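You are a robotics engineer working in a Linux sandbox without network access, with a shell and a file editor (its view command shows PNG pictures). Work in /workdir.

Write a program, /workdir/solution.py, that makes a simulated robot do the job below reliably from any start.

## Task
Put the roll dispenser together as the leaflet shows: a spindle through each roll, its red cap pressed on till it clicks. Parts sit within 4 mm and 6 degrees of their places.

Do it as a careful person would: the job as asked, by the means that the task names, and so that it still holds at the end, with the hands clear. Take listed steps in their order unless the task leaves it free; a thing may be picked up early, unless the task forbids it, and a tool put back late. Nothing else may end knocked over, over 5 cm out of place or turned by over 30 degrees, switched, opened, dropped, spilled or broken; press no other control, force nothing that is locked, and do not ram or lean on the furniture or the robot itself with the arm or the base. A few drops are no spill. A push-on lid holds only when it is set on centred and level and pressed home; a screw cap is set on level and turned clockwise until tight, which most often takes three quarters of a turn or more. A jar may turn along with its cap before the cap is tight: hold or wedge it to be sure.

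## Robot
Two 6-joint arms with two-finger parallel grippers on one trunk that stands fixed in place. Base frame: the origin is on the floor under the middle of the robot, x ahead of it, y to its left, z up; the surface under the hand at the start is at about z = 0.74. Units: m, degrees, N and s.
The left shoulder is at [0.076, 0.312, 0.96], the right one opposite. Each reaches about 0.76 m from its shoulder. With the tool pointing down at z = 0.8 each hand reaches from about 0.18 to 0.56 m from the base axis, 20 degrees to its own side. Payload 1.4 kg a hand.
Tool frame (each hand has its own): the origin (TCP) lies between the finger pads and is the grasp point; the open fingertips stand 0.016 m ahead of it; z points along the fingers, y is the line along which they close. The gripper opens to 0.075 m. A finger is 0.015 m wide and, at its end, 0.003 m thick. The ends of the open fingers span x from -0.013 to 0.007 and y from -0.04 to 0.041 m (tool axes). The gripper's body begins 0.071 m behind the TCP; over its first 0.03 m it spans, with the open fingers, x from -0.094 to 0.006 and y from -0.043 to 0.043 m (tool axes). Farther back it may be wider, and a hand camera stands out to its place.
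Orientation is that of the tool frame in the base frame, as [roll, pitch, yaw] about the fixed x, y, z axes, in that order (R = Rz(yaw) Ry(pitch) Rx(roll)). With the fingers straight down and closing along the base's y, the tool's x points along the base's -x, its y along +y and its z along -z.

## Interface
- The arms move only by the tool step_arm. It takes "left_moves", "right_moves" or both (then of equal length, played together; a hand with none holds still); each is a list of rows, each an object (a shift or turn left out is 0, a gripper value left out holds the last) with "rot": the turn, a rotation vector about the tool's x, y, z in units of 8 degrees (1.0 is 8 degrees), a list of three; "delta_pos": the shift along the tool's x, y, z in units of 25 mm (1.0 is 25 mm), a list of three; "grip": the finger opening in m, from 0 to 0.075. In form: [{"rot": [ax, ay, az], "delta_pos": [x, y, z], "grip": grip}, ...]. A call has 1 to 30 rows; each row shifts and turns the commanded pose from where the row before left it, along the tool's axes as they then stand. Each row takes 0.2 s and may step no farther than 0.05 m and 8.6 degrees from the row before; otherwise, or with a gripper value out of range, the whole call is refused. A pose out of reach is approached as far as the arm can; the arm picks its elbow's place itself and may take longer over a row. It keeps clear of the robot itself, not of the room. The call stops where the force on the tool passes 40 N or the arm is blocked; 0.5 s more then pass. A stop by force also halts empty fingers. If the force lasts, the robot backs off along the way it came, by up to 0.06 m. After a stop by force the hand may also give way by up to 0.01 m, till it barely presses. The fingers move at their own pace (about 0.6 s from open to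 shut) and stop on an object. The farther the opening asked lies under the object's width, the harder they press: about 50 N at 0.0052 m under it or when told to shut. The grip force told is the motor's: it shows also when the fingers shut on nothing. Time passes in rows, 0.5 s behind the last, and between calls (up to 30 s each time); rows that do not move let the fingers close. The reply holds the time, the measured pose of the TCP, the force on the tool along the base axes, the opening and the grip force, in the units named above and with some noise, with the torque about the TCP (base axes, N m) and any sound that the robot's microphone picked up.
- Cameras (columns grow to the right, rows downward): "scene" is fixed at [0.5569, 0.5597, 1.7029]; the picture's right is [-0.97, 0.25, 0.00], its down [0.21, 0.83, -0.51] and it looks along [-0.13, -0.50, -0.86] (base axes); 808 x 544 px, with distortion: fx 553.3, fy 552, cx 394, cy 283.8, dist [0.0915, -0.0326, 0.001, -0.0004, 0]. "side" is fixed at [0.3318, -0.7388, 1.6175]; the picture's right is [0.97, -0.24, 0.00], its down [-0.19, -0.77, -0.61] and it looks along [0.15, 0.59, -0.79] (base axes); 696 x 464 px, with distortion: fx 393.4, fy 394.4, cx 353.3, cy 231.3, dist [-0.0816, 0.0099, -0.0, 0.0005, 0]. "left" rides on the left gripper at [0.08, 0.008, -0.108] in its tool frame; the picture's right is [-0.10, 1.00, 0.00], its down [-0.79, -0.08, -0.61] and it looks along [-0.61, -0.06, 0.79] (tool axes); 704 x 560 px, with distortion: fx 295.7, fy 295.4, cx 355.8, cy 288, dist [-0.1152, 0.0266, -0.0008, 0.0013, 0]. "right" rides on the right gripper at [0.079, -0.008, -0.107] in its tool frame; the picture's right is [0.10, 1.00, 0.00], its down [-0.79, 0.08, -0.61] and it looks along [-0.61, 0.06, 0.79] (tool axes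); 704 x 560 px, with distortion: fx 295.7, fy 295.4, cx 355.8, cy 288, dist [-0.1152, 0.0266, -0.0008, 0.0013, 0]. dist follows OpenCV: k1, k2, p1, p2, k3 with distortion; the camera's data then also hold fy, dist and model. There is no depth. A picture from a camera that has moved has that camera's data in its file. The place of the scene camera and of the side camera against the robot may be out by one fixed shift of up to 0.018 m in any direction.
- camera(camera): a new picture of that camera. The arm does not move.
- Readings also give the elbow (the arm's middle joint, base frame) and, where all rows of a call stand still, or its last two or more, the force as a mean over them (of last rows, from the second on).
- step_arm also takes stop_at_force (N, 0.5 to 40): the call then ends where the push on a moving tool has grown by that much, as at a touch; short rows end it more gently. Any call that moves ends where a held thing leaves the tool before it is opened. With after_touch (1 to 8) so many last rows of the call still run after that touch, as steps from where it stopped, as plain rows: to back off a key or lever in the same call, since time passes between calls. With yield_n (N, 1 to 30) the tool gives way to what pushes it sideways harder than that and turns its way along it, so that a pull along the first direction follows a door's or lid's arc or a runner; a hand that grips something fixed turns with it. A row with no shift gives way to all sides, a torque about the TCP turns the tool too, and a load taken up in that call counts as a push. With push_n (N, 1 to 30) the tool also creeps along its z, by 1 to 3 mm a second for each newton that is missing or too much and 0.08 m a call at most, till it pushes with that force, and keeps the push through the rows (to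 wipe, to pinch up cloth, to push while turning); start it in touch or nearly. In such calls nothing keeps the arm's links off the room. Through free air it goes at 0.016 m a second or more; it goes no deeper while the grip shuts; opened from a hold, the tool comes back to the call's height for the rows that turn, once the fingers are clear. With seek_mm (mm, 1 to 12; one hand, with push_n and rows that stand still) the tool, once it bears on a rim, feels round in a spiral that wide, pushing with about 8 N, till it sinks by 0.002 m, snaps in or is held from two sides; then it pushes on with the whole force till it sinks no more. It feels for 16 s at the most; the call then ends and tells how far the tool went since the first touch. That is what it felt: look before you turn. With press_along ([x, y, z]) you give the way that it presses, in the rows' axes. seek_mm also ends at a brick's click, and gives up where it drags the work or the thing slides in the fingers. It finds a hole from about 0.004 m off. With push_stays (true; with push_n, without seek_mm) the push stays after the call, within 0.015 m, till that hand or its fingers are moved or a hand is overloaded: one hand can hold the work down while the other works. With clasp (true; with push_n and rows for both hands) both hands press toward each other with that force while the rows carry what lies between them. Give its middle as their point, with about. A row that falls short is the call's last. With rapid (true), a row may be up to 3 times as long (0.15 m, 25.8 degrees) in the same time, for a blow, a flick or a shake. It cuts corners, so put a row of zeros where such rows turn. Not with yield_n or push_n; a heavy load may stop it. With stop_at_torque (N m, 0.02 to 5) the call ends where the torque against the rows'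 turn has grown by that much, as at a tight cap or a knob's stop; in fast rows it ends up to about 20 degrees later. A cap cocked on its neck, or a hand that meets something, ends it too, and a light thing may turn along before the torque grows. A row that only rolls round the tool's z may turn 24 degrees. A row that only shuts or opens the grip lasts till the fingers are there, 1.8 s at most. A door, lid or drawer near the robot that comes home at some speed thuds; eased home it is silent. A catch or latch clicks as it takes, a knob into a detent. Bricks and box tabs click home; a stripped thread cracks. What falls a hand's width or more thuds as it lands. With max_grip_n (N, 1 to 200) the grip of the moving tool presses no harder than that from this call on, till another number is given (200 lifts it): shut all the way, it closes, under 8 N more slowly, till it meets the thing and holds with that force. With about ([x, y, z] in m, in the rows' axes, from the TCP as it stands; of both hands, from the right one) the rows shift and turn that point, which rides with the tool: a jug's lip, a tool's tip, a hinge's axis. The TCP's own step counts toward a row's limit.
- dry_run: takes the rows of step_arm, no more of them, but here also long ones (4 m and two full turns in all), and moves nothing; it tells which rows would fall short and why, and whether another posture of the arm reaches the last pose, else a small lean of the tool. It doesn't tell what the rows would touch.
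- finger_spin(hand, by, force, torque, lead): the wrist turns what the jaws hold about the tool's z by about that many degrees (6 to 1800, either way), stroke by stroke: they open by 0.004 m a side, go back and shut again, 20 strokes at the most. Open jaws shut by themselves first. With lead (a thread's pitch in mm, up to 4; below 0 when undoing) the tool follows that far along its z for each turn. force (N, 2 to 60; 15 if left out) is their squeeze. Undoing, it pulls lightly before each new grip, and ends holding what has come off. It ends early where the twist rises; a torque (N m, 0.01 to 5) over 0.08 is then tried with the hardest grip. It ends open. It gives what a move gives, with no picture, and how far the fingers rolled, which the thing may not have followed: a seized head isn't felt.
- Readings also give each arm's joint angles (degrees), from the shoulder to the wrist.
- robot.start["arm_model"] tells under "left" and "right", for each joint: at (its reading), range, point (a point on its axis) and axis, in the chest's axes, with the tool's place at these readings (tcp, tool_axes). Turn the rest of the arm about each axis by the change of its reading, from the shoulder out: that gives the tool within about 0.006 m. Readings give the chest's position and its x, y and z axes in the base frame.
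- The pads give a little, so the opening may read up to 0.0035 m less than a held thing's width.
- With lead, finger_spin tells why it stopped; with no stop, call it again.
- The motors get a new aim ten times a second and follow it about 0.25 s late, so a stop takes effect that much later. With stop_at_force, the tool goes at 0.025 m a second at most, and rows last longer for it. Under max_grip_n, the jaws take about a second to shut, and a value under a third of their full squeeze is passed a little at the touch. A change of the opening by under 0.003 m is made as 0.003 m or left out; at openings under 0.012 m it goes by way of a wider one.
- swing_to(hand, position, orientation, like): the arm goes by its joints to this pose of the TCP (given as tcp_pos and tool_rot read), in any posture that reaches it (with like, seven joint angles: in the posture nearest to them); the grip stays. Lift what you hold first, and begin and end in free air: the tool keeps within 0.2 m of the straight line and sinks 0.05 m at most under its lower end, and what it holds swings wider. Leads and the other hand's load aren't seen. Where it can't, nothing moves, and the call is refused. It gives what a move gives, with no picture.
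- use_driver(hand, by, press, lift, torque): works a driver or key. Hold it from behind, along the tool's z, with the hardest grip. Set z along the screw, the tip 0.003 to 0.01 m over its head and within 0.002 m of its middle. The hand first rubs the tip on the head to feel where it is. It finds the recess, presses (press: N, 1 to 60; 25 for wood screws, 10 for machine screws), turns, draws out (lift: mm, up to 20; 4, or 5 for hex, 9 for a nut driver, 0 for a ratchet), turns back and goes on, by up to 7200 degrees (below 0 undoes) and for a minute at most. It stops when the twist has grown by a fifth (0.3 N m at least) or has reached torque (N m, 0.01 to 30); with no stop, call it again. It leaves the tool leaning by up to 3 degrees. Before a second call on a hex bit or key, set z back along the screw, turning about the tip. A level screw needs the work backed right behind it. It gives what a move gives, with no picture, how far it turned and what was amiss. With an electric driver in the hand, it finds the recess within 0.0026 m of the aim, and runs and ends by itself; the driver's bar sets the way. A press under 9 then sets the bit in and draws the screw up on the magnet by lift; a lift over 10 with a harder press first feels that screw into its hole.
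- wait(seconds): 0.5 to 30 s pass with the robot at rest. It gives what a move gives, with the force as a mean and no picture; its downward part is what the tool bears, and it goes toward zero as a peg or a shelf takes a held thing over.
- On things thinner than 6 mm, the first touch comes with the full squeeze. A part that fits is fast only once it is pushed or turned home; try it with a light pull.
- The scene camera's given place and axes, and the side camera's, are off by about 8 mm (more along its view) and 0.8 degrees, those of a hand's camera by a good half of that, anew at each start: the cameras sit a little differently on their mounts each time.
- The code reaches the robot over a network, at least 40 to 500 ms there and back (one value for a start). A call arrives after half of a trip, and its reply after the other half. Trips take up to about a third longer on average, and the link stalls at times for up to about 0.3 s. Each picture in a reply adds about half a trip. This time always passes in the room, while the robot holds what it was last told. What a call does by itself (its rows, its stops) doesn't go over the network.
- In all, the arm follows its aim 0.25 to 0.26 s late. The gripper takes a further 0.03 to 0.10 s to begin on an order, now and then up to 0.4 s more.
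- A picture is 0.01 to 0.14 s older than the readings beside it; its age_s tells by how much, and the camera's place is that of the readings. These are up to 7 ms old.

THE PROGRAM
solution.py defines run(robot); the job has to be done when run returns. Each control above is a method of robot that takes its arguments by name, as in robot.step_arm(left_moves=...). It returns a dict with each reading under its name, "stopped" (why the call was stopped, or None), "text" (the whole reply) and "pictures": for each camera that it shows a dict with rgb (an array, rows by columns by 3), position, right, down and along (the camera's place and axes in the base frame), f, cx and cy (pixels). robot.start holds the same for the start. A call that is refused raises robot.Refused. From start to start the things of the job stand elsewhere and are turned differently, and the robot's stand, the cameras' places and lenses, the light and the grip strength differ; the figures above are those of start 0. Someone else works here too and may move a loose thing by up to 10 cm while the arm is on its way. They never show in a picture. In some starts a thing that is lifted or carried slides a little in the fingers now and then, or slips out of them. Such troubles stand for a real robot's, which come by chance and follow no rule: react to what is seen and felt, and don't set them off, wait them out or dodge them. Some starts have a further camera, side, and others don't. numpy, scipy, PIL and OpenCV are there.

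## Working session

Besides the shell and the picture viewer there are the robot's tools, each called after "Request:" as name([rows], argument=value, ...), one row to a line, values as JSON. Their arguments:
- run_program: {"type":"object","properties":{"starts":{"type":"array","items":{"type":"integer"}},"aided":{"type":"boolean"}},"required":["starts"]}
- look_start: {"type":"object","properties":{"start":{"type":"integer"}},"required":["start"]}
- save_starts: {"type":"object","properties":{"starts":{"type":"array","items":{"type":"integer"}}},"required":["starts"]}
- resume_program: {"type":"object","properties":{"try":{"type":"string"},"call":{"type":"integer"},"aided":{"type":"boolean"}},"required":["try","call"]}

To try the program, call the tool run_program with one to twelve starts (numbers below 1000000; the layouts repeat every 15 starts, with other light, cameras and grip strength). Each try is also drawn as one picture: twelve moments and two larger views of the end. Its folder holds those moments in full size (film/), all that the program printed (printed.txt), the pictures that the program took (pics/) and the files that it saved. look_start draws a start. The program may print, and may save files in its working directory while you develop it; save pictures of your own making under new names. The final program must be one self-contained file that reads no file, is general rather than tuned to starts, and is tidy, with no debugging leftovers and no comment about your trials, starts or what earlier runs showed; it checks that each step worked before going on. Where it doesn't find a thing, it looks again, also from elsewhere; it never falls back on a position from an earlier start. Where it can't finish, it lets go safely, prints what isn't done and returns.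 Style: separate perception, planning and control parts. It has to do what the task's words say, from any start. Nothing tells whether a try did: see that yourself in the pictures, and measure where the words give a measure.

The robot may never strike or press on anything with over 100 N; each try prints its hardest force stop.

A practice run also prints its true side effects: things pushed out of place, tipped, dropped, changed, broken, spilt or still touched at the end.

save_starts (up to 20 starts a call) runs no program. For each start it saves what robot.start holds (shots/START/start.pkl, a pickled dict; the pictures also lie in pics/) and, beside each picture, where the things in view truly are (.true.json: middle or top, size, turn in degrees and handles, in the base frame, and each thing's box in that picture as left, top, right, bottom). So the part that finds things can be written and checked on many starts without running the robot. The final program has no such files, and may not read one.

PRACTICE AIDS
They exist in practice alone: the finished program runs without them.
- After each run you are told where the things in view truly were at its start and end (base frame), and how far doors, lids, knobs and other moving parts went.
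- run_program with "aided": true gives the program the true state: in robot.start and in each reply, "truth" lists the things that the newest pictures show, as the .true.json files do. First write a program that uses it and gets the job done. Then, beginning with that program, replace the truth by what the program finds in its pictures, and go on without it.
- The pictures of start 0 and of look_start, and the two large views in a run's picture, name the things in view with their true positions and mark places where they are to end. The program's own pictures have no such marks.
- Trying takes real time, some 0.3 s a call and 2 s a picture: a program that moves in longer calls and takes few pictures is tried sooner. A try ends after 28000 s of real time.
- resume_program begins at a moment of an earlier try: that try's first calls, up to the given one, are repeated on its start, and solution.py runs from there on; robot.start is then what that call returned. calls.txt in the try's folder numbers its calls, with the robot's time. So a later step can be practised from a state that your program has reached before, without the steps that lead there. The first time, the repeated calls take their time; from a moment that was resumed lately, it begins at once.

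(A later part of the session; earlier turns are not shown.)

```bash
cd /workdir && cat src/f_eyes.py
```

```text
# ======================================================================================
# Perception: finding and following the things
# ======================================================================================
# Things that look like no other, and so can show where a camera stands.
LANDMARKS = ('frame', *ROLLS, 'bar')
# Parts of these larger things can be taken for the thing, so they have to be found first.
MISTAKABLE = {'white roll': ['frame'], 'bar': ['frame', 'rest'], **dict.fromkeys(SPINDLES, ['frame', 'rest', 'bar'])}
SEARCH_YAWS = {'leaflet': range(-140, -39, 2), **dict.fromkeys(('rest', *SPINDLES), range(0, 360, 4)),
               **dict.fromkeys(('frame', 'bar', *ROLLS), range(0, 180, 4)), **dict.fromkeys(CAPS, range(0, 180, 10))}
ENDS, ON_SIDE = ((-0.1, 0, 0), (0.1, 0, 0)), spun(EX * np.pi / 2)
# What a picture shows: the things seen, those that should have been, which of those on the table
# lie where they were expected and which don't, and the belief that follows from it.
Findings = namedtuple('Findings', 'seen amiss unmoved moved outcome')


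class Sweep:
    """Searches the whole table, as one picture shows it, for a shape's colours."""
    STEP = 0.004
    XS, YS = np.arange(0.0, 1.1, STEP), np.arange(-1.1, 1.1, STEP)
    GRID = np.stack(np.meshgrid(XS, YS, [0.0], indexing='ij'), -1).reshape(-1, 3)

    def __init__(self, view, camera):
        self.view, self.to_camera, self.pixels = view, inverse(camera), {}
        blue = (self.layer(TABLE, BLUE) > 0).reshape(len(self.XS), -1).astype(np.uint8)
        top = self.GRID[cv2.morphologyEx(blue, cv2.MORPH_OPEN, np.ones((7, 7), np.uint8)).ravel() > 0, :2]
        self.low, self.high = (top.min(0), top.max(0)) if len(top) else (np.zeros(2), np.ones(2))
        low, high = np.maximum(self.low - 0.1, (0.12, -0.95)), np.minimum(self.high + 0.1, (0.9, 0.95))
        self.spots = np.flatnonzero(((self.GRID[:, :2] > low) & (self.GRID[:, :2] < high)).all(1))

    def layer(self, height, colour):
        """A plan of the colour at this height: 0.5 where it shows, -0.5 where not, 0 where hidden."""
        height = TABLE + round((height - TABLE) / 0.006) * 0.006
        if height not in self.pixels:
            self.pixels[height] = self.view.index(self.view.project(apply(self.to_camera, self.GRID + EZ * height)))
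        return ((self.view.colours[colour] - 0.5) * self.view.open)[self.pixels[height]]

    def offsets(self, points, yaw):
        cells = np.round(points @ turn(EZ * yaw).T / self.STEP).astype(int)
        return cells[:, 0] * len(self.YS) + cells[:, 1]

    @staticmethod
    def mean(layer, spots, offsets):
        return layer.take(spots + offsets[:, None], mode='clip').mean(0)

    def candidates(self, shape, lie, yaws, count=6):
        patches = [(apply(lie, points), colour) for points, colour in shape.patches]
        layers = [self.layer(points[:, 2].mean(), colour) for points, colour in patches]
        corners = apply(lie, np.vstack(shape.corners))
        low, high, main = corners.min(0) - 0.007, corners.max(0) + 0.007, patches[0][1]
        shares = lattice(*[np.linspace(0, 1, 7)] * 2, [0])
        ring = low + shares[(shares[:, :2] % 1 == 0).any(1)] * (high - low)
        around = np.minimum(self.layer(TABLE, main), self.layer(min(high[2] - 0.007, TABLE + 0.05), main))
        size = (high - low)[:2]
        stride = 2 if size.min() > 0.05 else 1
        spots = self.spots[(self.spots % len(self.YS) % stride == 0) & (self.spots // len(self.YS) % stride == 0)]
        found = []
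        for yaw in yaws:
            offsets = [self.offsets(points, yaw) for points, _ in patches]
            left = spots
            for pair in offsets[0][[[1, -2], [2, -1]]]:
                left = left[self.mean(layers[0], left, pair) > 0.1]
            inside = np.mean([self.mean(layer, left, o) for layer, o in zip(layers, offsets)], 0)
            score = 2 * inside if patches[-1][1] == BLUE else inside - self.mean(around, left, self.offsets(ring, yaw))
            found += [(score[k], left[k], yaw) for k in np.argsort(-score)[:30] if score[k] > 0.3]
        chosen = []
        for score, spot, yaw in sorted(found, reverse=True):
            if len(chosen) < count and all(norm(self.GRID[spot] - p) > np.clip(0.4 * size.min(), 0.025, 0.05) for p, _ in chosen):
                chosen.append((self.GRID[spot], yaw))
        return [flat_pose(*p, yaw) @ lie for p, yaw in chosen]


class Hunt:
    """Searches round a point for a long thing that may lie on others, by the edges that no known thing explains."""
    SHIFTS = lattice(*[np.arange(-0.16, 0.161, 0.005)] * 2, [0])

    def __init__(self, fitter, camera):
        self.fitter, self.to_camera, view = fitter, inverse(camera), fitter.view
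        known = np.zeros_like(view.open)
        for shape, T in fitter.others:
            others = [other for other in fitter.others if other[1] is not T]
            known[view.index(view.project(apply(T, Fitter(view, shape, others).visible(T).point)))] = 1
        self.strange = view.open * (1 - cv2.dilate(known, np.ones((5, 5), np.uint8)))
        slopes = [cv2.Sobel(view.contrast, cv2.CV_32F, 1 - k, k) / 8 for k in (0, 1)]
        angles = np.arange(12) * np.pi / 12
        across = np.array([norm(slopes[0] * np.cos(angle) + slopes[1] * np.sin(angle), axis=2) for angle in angles])
        clear = np.maximum(across - np.roll(across, 6, 0), 0) * self.strange
        self.edges = np.array([cv2.GaussianBlur(cv2.dilate(layer / (layer + 2), np.ones((3, 3))), (0, 0), 1.5) for layer in clear])

    def candidates(self, lies, count=8):
        view, shifts, found = self.fitter.view, self.SHIFTS[:, None] @ self.to_camera[:3, :3].T, []
        for lie in lies:
            T = self.to_camera @ lie
            edges = self.fitter.shape.outline(inverse(T)[:3, 3])
            edges = subset(edges, edges.outward.any(1))
            edges = subset(edges, self.fitter.random.permutation(len(edges.point))[:40])
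            normals = self.fitter.laid(edges, T)[1]
            pixels = view.project(apply(T, edges.point) + shifts)
            bins = np.round(np.arctan2(normals[:, 1], normals[:, 0]) * 12 / np.pi).astype(int) % 12
            inside, outside = (view.suits(pixels + way * normals, edges.colour) * view.shows(pixels) for way in (-3, 3))
            scores = (self.edges[(bins, *view.index(pixels))] + 0.3 * inside - 0.2 * outside).mean(1)
            for points, colour in self.fitter.shape.patches:
                pixels = view.project(apply(T, points) + shifts)
                scores += 0.2 * (view.suits(pixels, colour) * view.shows(pixels)).mean(1)
            found += [(scores[k], shifted(lie, self.SHIFTS[k])) for k in np.argsort(-scores)[:5]]
        chosen = []
        for _, T in sorted(found, key=lambda entry: -entry[0]):
            if len(chosen) < count and all(norm(apply(T, ENDS) - apply(other, ENDS), axis=1).max() > 0.03 for other in chosen):
                chosen.append(T)
        return chosen

    def is_new(self, T):
        """Whether enough of the edges of the thing at this pose, in the camera's frame, are not those of known things."""
        pixels = self.fitter.view.project(apply(T, self.fitter.visible(T).point))
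        return self.strange[self.fitter.view.index(pixels)].mean() > 0.3


class Eyes:
    """Brings each new picture into the belief."""

    def __init__(self, belief):
        self.belief = belief
        self.given_mount, self.table_tone, self.calibrated = {}, {}, set()
        self.absences = dict.fromkeys(THINGS, 0)

    def see(self, name, picture, tool=None, wanted=()):
        """Follows the known things, searches for the others, and returns those that it saw.

        Where things aren't at their places, it first tries whether a wrong place of the camera explains that.
        A thing that is wanted or should show, and still isn't seen, is searched for, too.
        """
        belief, camera = self.belief, f'camera {name}'
        self.place_camera(name, picture, tool)
        view = View(picture, self.table_tone.get(name))
        self.table_tone[name] = view.table_tone
        if name in HANDS and name not in self.calibrated and not belief.load(name):
            self.calibrate(name, view)
        self.cover_robot(view, camera)
        before = belief.snapshot()
        findings = self.follow_all(view, camera, wanted)
        if len(findings.moved) >= 2 or self.is_astray(findings):
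            belief.restore(before)
            self.realign(name, view)
            rival = self.follow_all(view, camera, wanted)
            if self.is_astray(findings) or len(rival.unmoved) >= len(findings.unmoved) + 2:
                findings = rival
        if self.is_astray(findings):
            belief.restore(before)
            return set()
        belief.restore(findings.outcome)
        seen, amiss = findings[:2]
        self.note_absences(view, camera, seen)
        if belief.known() and min(self.doubt(thing, camera) for thing in belief.known()) > 0.015:
            return seen
        sweep = Sweep(view, belief.pose(camera))
        for thing in THINGS:
            sought = thing not in belief.parent or thing in amiss and belief.parent[thing] in (None, 'rest')
            anyhow = name in HANDS and thing in belief.fallen and thing not in CAPS
            if sought and (self.hunt if anyhow else self.search)(thing, sweep, camera):
                seen.add(thing)
        if name == 'scene':
            belief.table_top = sweep.low, sweep.high
        for cap in seen.intersection(CAPS):
            if belief.parent[cap] is None:
                self.tell_ends(cap, view, camera)
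        return seen

    def place_camera(self, name, picture, tool):
        belief, camera = self.belief, f'camera {name}'
        axes = np.c_[picture['right'], picture['down'], picture['along']]
        given = pose(picture['position'], Rotation.from_matrix(axes).as_matrix())
        if name not in HANDS:
            if not belief.knows(camera):
                belief.put(camera, None, given, spread(10, 0.8))
        elif name in self.given_mount:
            belief.set_reading(name, given @ inverse(self.given_mount[name]))
        else:
            self.given_mount[name] = inverse(tool) @ given
            belief.put(camera, name, self.given_mount[name], spread(4.5, 0.4))

    def calibrate(self, hand, view):
        belief, camera = self.belief, f'camera {hand}'
        sighting = Fitter(view, FingerEdges(belief.opening[hand])).fit(*belief.expected(hand, camera), spread(0.3, 0.3))
        if sighting and sighting.matched > 0.7:
            belief.learn(hand, camera, sighting)
            self.calibrated.add(hand)

    def cover_robot(self, view, camera):
        belief = self.belief
        to_camera = inverse(belief.pose(camera))
        for corners in mount_shape().corners:
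            view.cover(apply(to_camera, lattice(*np.linspace(corners.min(0), corners.max(0), 8).T)))
        for hand in HANDS:
            own = camera == f'camera {hand}'
            for corners in belief.gripper(hand).corners[:-1 if own else None]:
                points = np.vstack([corners, (corners[:, None] + corners).reshape(-1, 3) / 2])
                view.cover(apply(to_camera @ belief.pose(hand), points))
            if not own:
                centres = belief.balls(hand, belief.joints(hand))
                balls = apply(to_camera, centres[:, None] + ARM_RADIUS * unit(lattice(*[(-1, 0, 1)] * 3)))
                for pair in zip(balls, balls[1:]):
                    view.cover(np.vstack(pair))

    def fitter(self, thing, view, camera, shape=None):
        """Given a shape for the thing with all that it bears, that hides nothing of it."""
        belief = self.belief
        to_camera = inverse(belief.pose(camera))
        others = [name for name in belief.known() if name != thing and not (shape and belief.parent[name] == thing)]
        return Fitter(view, shape or belief.shapes[thing], [(belief.shapes[name], to_camera @ belief.pose(name)) for name in others])

    def whole_shape(self, thing):
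        """The frame moves with the parts on it; the rest is searched for once, while the spindles lie on it."""
        belief = self.belief
        parts = [(belief.shapes[name], belief.local[name]) for name in belief.children(thing)]
        return rest_shape(True) if thing == 'rest' else Assembly(belief.shapes[thing], parts)

    def doubt(self, thing, camera):
        return np.sqrt(np.trace(self.belief.expected(thing, camera)[1][:3, :3]))

    def follow_all(self, view, camera, wanted):
        belief, seen = self.belief, {}
        things = [thing for thing in belief.known() if self.is_in_view(thing, view, camera)]
        due = [thing for thing in things if thing != 'rest' and (thing in wanted or self.should_show(thing, view, camera))]

        def rank(thing):
            if thing not in LANDMARKS:
                return 1 + (thing in ('leaflet', 'rest'))
            sighting = self.sight(thing, view, camera, False)
            return -sighting.matched ** 2 * sighting.share * (1.5 if thing == 'frame' else 1) if sighting else 0
        things.sort(key=rank)
        for may_have_moved, thing in itertools.product((False, True), things):
            if thing not in seen and belief.knows(thing) and (seen or thing in LANDMARKS or self.doubt(thing, camera) < 0.012):
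                if self.follow(thing, view, camera, may_have_moved):
                    seen[thing] = may_have_moved
        loose = {thing for thing in (*seen, *due) if belief.parent[thing] is None and thing != 'leaflet'}
        moved = {thing for thing in loose if seen.get(thing, True)}
        return Findings(set(seen), set(due) - set(seen), loose - moved, moved, belief.snapshot())

    def realign(self, name, view):
        """Doubts the camera's place, and finds it roughly by fitting all things as one shape."""
        belief, camera = self.belief, f'camera {name}'
        belief.loosen(*((f'joints {name}', np.eye(6) * (1.2 * DEG) ** 2) if name in HANDS else (camera, spread(6, 0.6))))
        first, *others = [thing for thing in belief.known() if thing not in ('leaflet', 'rest') and belief.parent[thing] not in HANDS]
        scene = Assembly(belief.shapes[first], [(belief.shapes[thing], belief.relative(thing, first)[0]) for thing in others])
        sighting = Fitter(view, scene).fit(*belief.expected(first, camera), spread(2, 0.4))
        if sighting and sighting.matched > 0.55:
            belief.learn(first, camera, sighting)

    @staticmethod
    def is_astray(findings):
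        """Where most things fail to show, the camera's place is wrong rather than theirs."""
        return len(findings.amiss & {*ROLLS, *CAPS}) > max(1, len(findings.seen & {'frame', *ROLLS, *CAPS}))

    def is_in_view(self, thing, view, camera):
        belief = self.belief
        if belief.parent[thing] in HANDS:
            return thing not in SPINDLES or camera != f'camera {belief.parent[thing]}'
        points = np.vstack([points for points, _ in belief.shapes[thing].patches])
        return view.shows(view.project(apply(belief.relative(thing, camera)[0], points))).any()

    def sight(self, thing, view, camera, may_have_moved):
        """A believable sighting of a known thing near its place, or None."""
        belief = self.belief
        expected, cov = belief.expected(thing, camera)
        axes = twist_turn((inverse(belief.pose(camera)) @ belief.pose(belief.parent[thing]))[:3, :3])
        fitter = self.fitter(thing, view, camera, self.whole_shape(thing) if may_have_moved and thing == 'frame' else None)
        sighting = fitter.fit(expected, cov + axes @ belief.play(thing, may_have_moved) @ axes.T, self.floor(thing))
        strict = may_have_moved or belief.parent[thing] not in HANDS and self.doubt(thing, camera) > 0.01
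        return sighting if self.believable(sighting, strict) else None

    def follow(self, thing, view, camera, may_have_moved):
        """Returns whether it saw the thing; a poor match at the old place yields to a good one nearby."""
        belief = self.belief
        sighting = self.sight(thing, view, camera, may_have_moved)
        if sighting is None:
            return False
        if not may_have_moved and belief.parent[thing] is None and thing in LANDMARKS and sighting.matched < 0.72:
            rival = self.sight(thing, view, camera, True)
            if rival and rival.matched > sighting.matched + 0.1 and norm((rival.pose - sighting.pose)[:3, 3]) > 0.004:
                return False
        play = belief.play(thing, may_have_moved)
        belief.loosen(thing, play)
        if belief.surprise(thing, camera, sighting) > 22:
            belief.loosen(thing, -play)
            return False
        belief.learn(thing, camera, sighting)
        return True

    @staticmethod
    def believable(sighting, strict):
        if sighting is None or sighting.coloured < (0.35 if sighting.matched > 0.8 else 0.55) or sighting.ends < 0.46:
            return False
        if strict:
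            return sighting.matched > 0.64 and sighting.count >= 30 and sighting.share > 0.4
        return sighting.matched > 0.5 and sighting.count >= 20

    @staticmethod
    def floor(thing):
        """The least error of a sighting; the leaflet's sheet is only roughly known."""
        return spread(6, 1.5) if thing == 'leaflet' else spread(0.25, 0.1)

    def should_show(self, thing, view, camera):
        points = apply(self.belief.relative(thing, camera)[0], self.belief.shapes[thing].patches[0][0])
        return self.fitter(thing, view, camera).in_plain_view(points).mean() > 0.7

    def note_absences(self, view, camera, seen):
        """Forgets a thing whose place shows empty; a part on the frame only after several such pictures."""
        belief = self.belief
        for thing in belief.known():
            parent = belief.parent.get(thing)
            if thing in seen:
                self.absences[thing] = 0
            elif belief.knows(thing) and thing != 'rest' and (parent in (None, 'rest') or parent in seen):
                self.absences[thing] += self.is_gone(thing, view, camera)
                if self.absences[thing] > (2 if parent == 'frame' else 0):
                    self.absences[thing] = 0
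                    belief.forget(thing)

    def is_gone(self, thing, view, camera):
        """Whether a thing's place lies in plain view and shows neither its colour nor its edges."""
        fitter, (expected, cov) = self.fitter(thing, view, camera), self.belief.expected(thing, camera)
        deviation = np.sqrt(np.diag(cov)[:3])
        points, colour = fitter.shape.patches[0]
        points = apply(expected, points)
        plain = fitter.in_plain_view(points)
        if norm(deviation) > 0.02 or plain.mean() < 0.5:
            return False
        shifts = lattice((-2, -1, 0, 1, 2), (-2, -1, 0, 1, 2), [0]) * deviation
        if view.suits(view.project(points[plain] + shifts[:, None]), colour).mean(1).max() > 0.45:
            return False
        sighting = fitter.fit(expected, cov)
        return sighting is not None and sighting.matched < 0.7

    def places(self, thing, sweep):
        """Groups of poses at which a thing may lie, the likeliest first."""
        belief = self.belief
        if not all(map(belief.knows, MISTAKABLE.get(thing, ()))):
            return
        lies = [stance(thing)]
        if thing in SPINDLES:
            yield from ([T] for T in belief.pose('rest') @ REST_SLOTS if not self.is_taken(thing, T, False))
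            lies.append(pose(EZ * TABLE) @ REST_SLOTS[1])
        quarters = 4 if thing in ('frame', *CAPS) else 1
        for k, lie in enumerate(lies):
            for place in sweep.candidates(self.whole_shape(thing), lie, np.array(SEARCH_YAWS[thing]) * DEG):
                if not self.is_taken(thing, place, k == 0):
                    on_end = [pose((*place[:2, 3], TABLE + CAP_HALF), UPRIGHT)] * (thing in CAPS and thing in belief.fallen)
                    yield [nudged(place, np.r_[0, 0, 0, EZ * quarter * np.pi / 2]) for quarter in range(quarters)] + on_end

    def search(self, thing, sweep, camera):
        belief, before = self.belief, self.belief.snapshot()
        for group in self.places(thing, sweep):
            found = [self.try_place(thing, T, sweep.view, camera) for T in group]
            if any(found):
                sighting, T = max(filter(None, found), key=lambda entry: entry[0].evidence)
                belief.forget(thing)
                belief.put(thing, None, T, lying(60, 30))
                belief.learn(thing, camera, sighting)
                for spindle, slot in zip(SPINDLES, REST_SLOTS) if thing == 'rest' else ():
                    belief.put(spindle, 'rest', slot, spread((2, 0.7, 0.7), 0.3))
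                return True
        belief.restore(before)
        return False

    def try_place(self, thing, T, view, camera):
        """A good sighting near a pose on the table, and that pose bettered; or None."""
        belief = self.belief
        for _ in range(2):
            belief.put(thing, None, T, lying(8, 20 if thing in CAPS else 5))
            fitter = self.fitter(thing, view, camera, self.whole_shape(thing))
            sighting = fitter.fit(*self.around(thing, camera), self.floor(thing))
            if sighting is None or sighting.matched < 0.35:
                return None
            seen = belief.pose(camera) @ sighting.pose
            T = nudged(T, twist_between(T, seen) * (1, 1, 0, 0, 0, 1))
            least = 0.64 if thing in ('frame', 'rest') else 0.7
            if self.believable(sighting, True) and sighting.matched > least and sighting.matched * sighting.share > 0.42:
                whole = thing not in ('rest', *SPINDLES) or fitter.shows_patch(sighting.pose, 1)
                return (sighting, T) if whole and not self.is_taken(thing, seen, T[2, 3] < stance(thing)[2, 3] + 0.005) else None
        return None

    def hunt(self, thing, sweep, camera):
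        """The same for a long thing that has fallen, and may lie anyhow."""
        belief, before = self.belief, self.belief.snapshot()
        belief.forget(thing)
        hunt, middle = Hunt(self.fitter(thing, sweep.view, camera), belief.pose(camera)), belief.lost_at[thing]
        for cradle in range(3) if thing in ROLLS and belief.knows('frame') else ():
            if not belief.seated(set(ROLLS) - {thing}, cradle):
                belief.put(thing, 'frame', on_axis(cradle), spread((4, 1, 1), 0.5))
                sighting = self.sight(thing, sweep.view, camera, False)
                if self.believable(sighting, True) and sighting.matched > 0.75:
                    belief.learn(thing, camera, sighting)
                    del belief.fallen[thing]
                    return True
        yaws = np.arange(0, 360 if thing in SPINDLES else 180, 5) * DEG
        lies = flat_pose(*middle[:2], stance(thing)[2, 3] + 0.02, yaws)
        places = hunt.candidates(lies) + sweep.candidates(belief.shapes[thing], stance(thing), yaws, 3)
        places += [T @ ON_SIDE for T in places if thing == 'bar']
        found = [self.try_fallen(thing, T, hunt, camera) for T in places]
        if not any(found):
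            belief.restore(before)
            return False
        sighting, T = max(filter(None, found), key=lambda entry: entry[0].evidence)
        belief.put(thing, None, T, 4 * tumbled(T))
        belief.learn(thing, camera, sighting)
        return True

    def try_fallen(self, thing, T, hunt, camera):
        """Betters a fit in wider and narrower tries, while it stays promising."""
        belief, best = self.belief, None
        for least, width in ((0.3, 1), (0.45, 0.4), (0.55, 1), (0.6, 0.4), (0.7, 0.7), (0.7, 0.2)):
            belief.put(thing, None, T, width ** 2 * tumbled(T))
            sighting = hunt.fitter.fit(*self.around(thing, camera))
            if sighting and (best is None or sighting.evidence > best.evidence):
                best, T = sighting, belief.pose(camera) @ sighting.pose
            if best is None or not least < best.matched < 0.9:
                break
        if not self.believable(best, True) or best.matched < (0.77 if thing in SPINDLES else 0.7):
            return None
        whole = best.matched * best.share > 0.55 and (thing not in SPINDLES or hunt.fitter.shows_patch(best.pose, 1))
        low = -0.02 < T[2, 3] - stance(thing)[2, 3] < 0.09
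        return (best, T) if whole and low and hunt.is_new(best.pose) else None

    def around(self, thing, camera):
        """The pose to fit a candidate from: its place in the picture is known, its tilt and distance less so."""
        expected, cov = self.belief.expected(thing, camera)
        ray = unit(expected[:3, 3])
        across = np.c_[np.eye(3) - np.outer(ray, ray), np.zeros((3, 3))]
        cov = cov - cov @ across.T @ np.linalg.solve(across @ cov @ across.T + np.eye(3) * 0.008 ** 2, across @ cov)
        return expected, cov

    def is_taken(self, thing, T, on_table=True):
        """Whether another thing fills that place or, for a thing that is to lie on the table, the room under it."""
        belief = self.belief
        points = apply(T, belief.shapes[thing].patches[0][0])
        levels = [points, points * (1, 1, 0) + EZ * (TABLE + 0.004)] if on_table else [points]
        others = [name for name in belief.known() if thing not in (name, belief.parent[name]) and (on_table or name != 'rest')]
        return any((belief.shapes[name].distance(apply(inverse(belief.pose(name)), level)) < 0.006).mean() > 0.4
                   for name in others for level in levels)

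    def tell_ends(self, cap, view, camera):
        """The bore is darker than the rim round it; the closed end is even."""
        belief = self.belief
        T = belief.relative(cap, camera)[0]
        slant = -unit(T[:3, 3]) @ T[:3, 0]
        bore_size = abs(slant) * 0.012 * view.focus[0] / T[2, 3]
        ring = np.array([turn(EX * angle) @ EY for angle in np.arange(12) * np.pi / 6])
        middle, rim = (apply(T, EX * np.sign(slant) * CAP_HALF + ring * radius) for radius in (0.002, 0.01))
        if bore_size > 3.5 and self.fitter(cap, view, camera).in_plain_view(middle).all():
            ratio = np.median(view.redness(view.project(middle))) / np.median(view.redness(view.project(rim)))
            vote = (ramp(ratio, 0.85, 0.72) - 0.7 * ramp(ratio, 0.86, 0.94)) * ramp(bore_size, 3, 8)
            belief.mouth_votes[cap] += vote * np.sign(slant)
            if belief.mouth_votes[cap] < 0:
                belief.mouth_votes[cap] *= -1
                belief.local[cap] = belief.local[cap] @ HALF_TURN
```

```bash
cd /workdir && cat src/g_plan.py
```

```text
# ======================================================================================
# Planning: clearance and ways through the air
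# ======================================================================================
FAR = 0.03
HAND_BALLS = ((-0.044, 0, -0.08), (0.06, 0, -0.11))


@functools.lru_cache(maxsize=None)
def hand_skin():
    """Points on the shut hand, the way that each goes as it opens, and the margin that each keeps."""
    shape = gripper_shape(20)
    fine, coarse = shape.skin(5 * MM), shape.skin(16 * MM)
    points = np.vstack([fine[fine[:, 2] > -0.025], coarse[coarse[:, 2] <= -0.025]])
    points = np.vstack([points[shape.distance(points) > -1 * MM], WRIST_IN_TOOL])
    way = np.outer(np.sign(points[:, 1]) * (points[:, 2] > -0.06), EY / 2)
    return points - 0.02 * way, way, np.r_[0.007 * ramp(-points[:-1, 2], 0.0, 0.07), 0.055]


@functools.lru_cache(maxsize=None)
def thing_skin(shape):
    return shape.skin(0.016 if min(shape.high - shape.low) > 0.05 else 0.01)


class Space:
    """The table, the known things and the other arm at each of the given postures, as obstacles for one hand."""

    def __init__(self, belief, hand, skip=(), postures=()):
        self.belief, self.hand, other = belief, hand, OTHER[hand]
        solids = [(belief.shapes[name], belief.pose(name), 0.015 if name == 'leaflet' else 0.0)
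                  for name in belief.known() if name not in skip and belief.parent[name] != hand]
        solids.append((mount_shape(), np.eye(4), 0.0))
        solids += [(belief.gripper(other), belief.tool_at(other, q), 0.008) for q in postures]
        self.arm = np.reshape([belief.balls(other, q) for q in postures], (-1, 3))
        self.hands = np.reshape([apply(belief.tool_at(other, q), HAND_BALLS) for q in postures], (-1, 3))
        self.solids = [(shape, inverse(T), margin) for shape, T, margin in solids]
        boxes = np.array([apply(T, lattice(*zip(s.low - margin, s.high + margin))) for s, T, margin in solids])
        self.lows, self.highs = boxes.min(1), boxes.max(1)

    def gaps(self, poses, points, margins=0.0, table=1.0, far=FAR):
        """For each pose, how far its points stay from everything (far at most); table scales the height."""
        poses = np.reshape(poses, (-1, 4, 4))
        world = poses[:, :3, :3] @ points.T + poses[:, :3, 3:]
        margins = np.broadcast_to(margins, len(points))
        gaps = np.minimum((world[:, 2] - TABLE - margins).min(1) * table, far)
        low, high = world - margins - far, world + margins + far
        overlap = (low.min((0, 2)) < self.highs) & (high.max((0, 2)) > self.lows)
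        for k in np.flatnonzero(overlap.all(1)):
            shape, back, margin = self.solids[k]
            near = ((low < self.highs[k, :, None]) & (high > self.lows[k, :, None])).all(1) & (gaps[:, None] > 0)
            which, point = np.nonzero(near)
            if len(which):
                np.minimum.at(gaps, which, shape.distance(apply(back, world[which, :, point])) - margins[point] - margin)
        for centre in self.arm:
            if norm(np.clip(centre, low.min((0, 2)), high.max((0, 2))) - centre) < ARM_RADIUS:
                gaps = np.minimum(gaps, (norm(world - centre[:, None], axis=1) - margins).min(1) - ARM_RADIUS - 0.01)
        return gaps

    def hand_gaps(self, tools, opening, table=1.0, far=FAR):
        points, way, margins = hand_skin()
        return self.gaps(tools, points + opening * way, margins, table, far)

    def moving_gaps(self, joints, opening):
        """The same at these joint angles, for the hand, what it holds, and its arm against the other one."""
        belief, load = self.belief, self.belief.load(self.hand)
        tools = np.array([belief.tool_at(self.hand, q) for q in joints])
        gaps = self.hand_gaps(tools, opening)
        if load:
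            gaps = np.minimum(gaps, self.gaps(tools @ belief.local[load], thing_skin(belief.shapes[load])))
        arms = np.array([belief.balls(self.hand, q) for q in joints])
        apart = norm(arms[:, :, None] - np.vstack([self.arm, self.hands]), axis=3).min((1, 2), initial=1.0)
        return np.minimum(gaps, apart - 2 * ARM_RADIUS - 0.01)


def joint_line(a, b, step=4 * DEG):
    return np.linspace(a, b, int(np.abs((b - a) * (1.3, 1.3, 1, 1, 1, 0.7)).max() / step) + 2)[1:]


def plan_way(belief, hand, goal, opening):
    """Joint angles to go through toward the goal, over the things; None if there is no clear way."""
    space, start = Space(belief, hand, postures=[belief.joints(OTHER[hand])]), belief.joints(hand)

    def raised(q, angle):
        q = q + np.array([0, -1.2, 0.2, 1, 0, 0]) * angle * DEG
        q[3] = min(q[3], JOINT_HIGH[3] - 3 * DEG + belief.local[f'joints {hand}'][3])
        return q
    ends, best = space.moving_gaps([start, goal], opening), (-np.inf, None)
    if ends[1] < min(ends[0], 0):
        return None
    for up, down in sorted(itertools.product((0, 3, 6, 10, 16, 26), repeat=2), key=sum):
        corners = [start] + [raised(q, angle) for q, angle in ((start, up), (goal, down)) if angle] + [goal]
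        way = np.vstack([joint_line(a, b) for a, b in zip(corners, corners[1:])])
        steps = np.arange(len(way))
        needed = np.minimum(np.minimum(ends[0] + 2 * MM * steps, ends[1] + 2 * MM * steps[::-1]) - 3 * MM, 0.025)
        found = space.moving_gaps(way, opening)
        if (found >= needed).all():
            return corners[1:]
        if (found >= np.minimum(needed, 0.008)).all() and (found - needed).min() > best[0]:
            best = (found - needed).min(), corners[1:]
    return best[1]


def plan_view(belief, hands, targets, rays, distances, postures=()):
    """A hand and a pose of its tool from which its camera sees the targets, the first along one of the rays."""
    rolls = np.array([turn(EZ * roll * DEG) for roll in range(0, 360, 20)])
    aims = np.array([facing(unit((u, v, 1))).T for u, v in ((0, -0.5), (0, -0.25), (0.5, -0.45), (-0.5, -0.45))])
    turns = (np.array([facing(ray) for ray in rays])[:, None, None] @ rolls[:, None] @ aims).reshape(len(rays), -1, 3, 3)
    cameras = np.tile(np.eye(4), (len(distances), *turns.shape[:2], 1, 1))
    cameras[..., :3, :3] = turns
    cameras[..., :3, 3] = targets[0] - np.multiply.outer(distances, rays)[:, :, None]
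    cameras = cameras.reshape(-1, 4, 4)
    points = (targets - cameras[:, None, :3, 3]) @ cameras[:, :3, :3]
    u, v = np.abs(points[..., 0] / points[..., 2]), points[..., 1] / points[..., 2]
    hidden = (points[..., 2] < 0.05) | (u > 1.05) | (v < -0.9) | (v > np.maximum(u - 0.5, -0.2))
    entries = []
    for hand in hands:
        tools = cameras @ inverse(belief.local[f'camera {hand}'])
        q, room = belief.joints_for(hand, tools)
        costs = 6 * hidden.mean(1) + 2 * ramp(room, 12 * DEG, 2 * DEG) + 0.5 * norm(q - belief.joints(hand), axis=1)
        space = Space(belief, hand, postures=postures)
        for k in [k for k in np.argsort(costs) if room[k] > 2 * DEG][:150]:
            if space.moving_gaps([q[k]], OPEN)[0] > 0.025:
                entries.append((costs[k], hand, tools[k]))
                break
    return min(entries, key=lambda entry: entry[0])[1:] if entries else None


def facing(ray):
    """A rotation that turns z into the ray."""
    side = unit(np.cross(ray, EX if abs(ray[0]) < 0.8 else EY))
    return np.c_[side, np.cross(ray, side), ray]


def downward(azimuths, tilts):
    """Rays that slant down by these tilts from the vertical, toward these azimuths."""
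    return np.array([turn(EZ * azimuth) @ turn(EY * -tilt * DEG) @ -EZ for azimuth in azimuths for tilt in tilts])


# ======================================================================================
# Planning: grasps
# ======================================================================================
def grasp_pose(along, pitch, flip, depth):
    """The tool in the frame of a long thing that it takes from above; the pitch leans it toward +x."""
    R = turn(EY * pitch) @ turn(EZ * np.pi * flip) @ TOOL_DOWN
    return pose(EX * along - R[:, 2] * depth, R)


def backed(tool, distance):
    """The tool drawn back along its fingers."""
    return tool @ pose(EZ * -distance)


HOVER = 0.065
# One end of a transfer: its choices, each a row of poses of the thing (the first is where the fingers
# close or open), what each choice costs, the fingers' opening, and what may be touched.
Station = namedtuple('Station', 'places costs opening skip')
Grasps = namedtuple('Grasps', 'poses costs')
Choice = namedtuple('Choice', 'cost hand grasp picks')


def tools_at(station, grasps):
    """Tool poses by grasp, choice and step; the last two steps lead away along the fingers."""
    tools = station.places @ np.reshape(grasps, (-1, 1, 1, 4, 4))
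    return np.concatenate([tools, backed(tools[:, :, :1], 0.03), backed(tools[:, :, :1], HOVER)], 2)


def reach_costs(belief, hand, tools, leeway):
    room = belief.joints_for(hand, tools)[1].min(-1) + leeway * 2.5 * DEG
    return np.where(room > 2 * DEG, 2 * ramp(room, 10 * DEG, 2 * DEG) ** 2, np.inf)


def cheapest(space, station, tools, costs, limit, leeway):
    """The cost and number of the station's best choice, with its clearance counted in."""
    best, order = (np.inf, None), np.argsort(costs)
    for batch in np.split(order, range(6, len(order), 6)):
        batch = batch[costs[batch] < min(limit, best[0] - 0.5)]
        if not len(batch):
            break
        gaps = space.hand_gaps(tools[batch, 0], station.opening, 2.5, 0.008) + leeway * 2 * MM
        for k, gap in sorted(zip(batch, gaps), key=lambda entry: costs[entry[0]] + narrowness(entry[1])):
            if costs[k] + narrowness(gap) < min(limit, best[0]):
                gap = min(gap, space.hand_gaps(tools[k, 1:], station.opening, 2.5, 0.008).min() + leeway * 2 * MM)
                best = min(best, (costs[k] + narrowness(gap), k), key=lambda entry: entry[0])
    return best


def narrowness(gap):
    return 3 * ramp(gap, 6.5 * MM, 1.5 * MM) ** 2 if gap > 1.5 * MM else np.inf


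def choose_grasp(belief, hands, grasps, stations, leeway=False, enough=8):
    """The hand, the grasp and the choice at each station that cost the least together, or None.

    With leeway, the margins that a first plan keeps may be used up.
    """
    entries, best = [], Choice(np.inf, None, None, None)
    tools = [tools_at(station, grasps.poses) for station in stations]
    for hand in hands:
        costs = [station.costs + reach_costs(belief, hand, T, leeway) for station, T in zip(stations, tools)]
        spaces = [Space(belief, hand, station.skip) for station in stations]
        bounds = grasps.costs + sum(c.min(1) for c in costs)
        entries += [(bounds[g], g, hand, costs, spaces) for g in np.flatnonzero(np.isfinite(bounds))]
    for total, g, hand, costs, spaces in sorted(entries, key=lambda entry: entry[0])[:80]:
        enough -= best.hand is not None
        if total >= best.cost - 0.1 or enough < 0:
            break
        picks = []
        for station, T, c, space in zip(stations, tools, costs, spaces):
            if total < best.cost:
                total -= c[g].min()
                cost, k = cheapest(space, station, T[g], c[g], best.cost - total, leeway)
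                total, picks = total + cost, picks + [k]
        if total < best.cost:
            best = Choice(total, hand, grasps.poses[g], picks)
    return best if best.hand else None


def one_grasp(grasp):
    return Grasps(grasp[None], np.zeros(1))


def keep_grasp(belief, hand, grasp, stations):
    return choose_grasp(belief, [hand], one_grasp(grasp), stations, leeway=True)


def grasps_of(alongs, pitches, depth, along_unit=30):
    """All grasps at these places (mm) and pitches (degrees); those in the middle and upright cost least."""
    table = lattice(alongs, pitches, (0, 1))
    poses = np.array([grasp_pose(along * MM, pitch * DEG, flip, depth) for along, pitch, flip in table])
    return Grasps(poses, (table[:, 0] / along_unit) ** 2 + (table[:, 1] / 30) ** 2)


def usual_grasps(grasps):
    """The cheapest grasp of each orientation."""
    poses = grasps.poses[np.argsort(grasps.costs)]
    return poses[np.sort(np.unique(poses[:, :3, :3].round(3) + 0.0, axis=0, return_index=True)[1])]


def round_station(rows, costs, opening, skip, most_lean, lifts=(0,)):
    """Any of these rows of poses, with the hand leaning sideways by up to so many degrees, if need be a little high."""
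    table = lattice(range(len(rows)), np.linspace(-1, 1, 2 * (most_lean // 6) + 1) * most_lean, lifts)
    places = [shifted(np.array(rows[int(k)]) @ spun(EX * lean * DEG), EZ * lift * MM) for k, lean, lift in table]
    costs = np.array(costs)[table[:, 0].astype(int)] + 2 * (table[:, 1] / max(most_lean, 1)) ** 2 + (table[:, 2] / 4) ** 2
    return Station(np.array(places), costs, opening, skip)


def upright_grasp(local):
    """The tool as seen from the round thing in it, rolled about the thing's axis till it stands above."""
    grasp = inverse(local)
    return spun(EX * -np.arctan2(grasp[1, 2], -grasp[2, 2])) @ grasp
```

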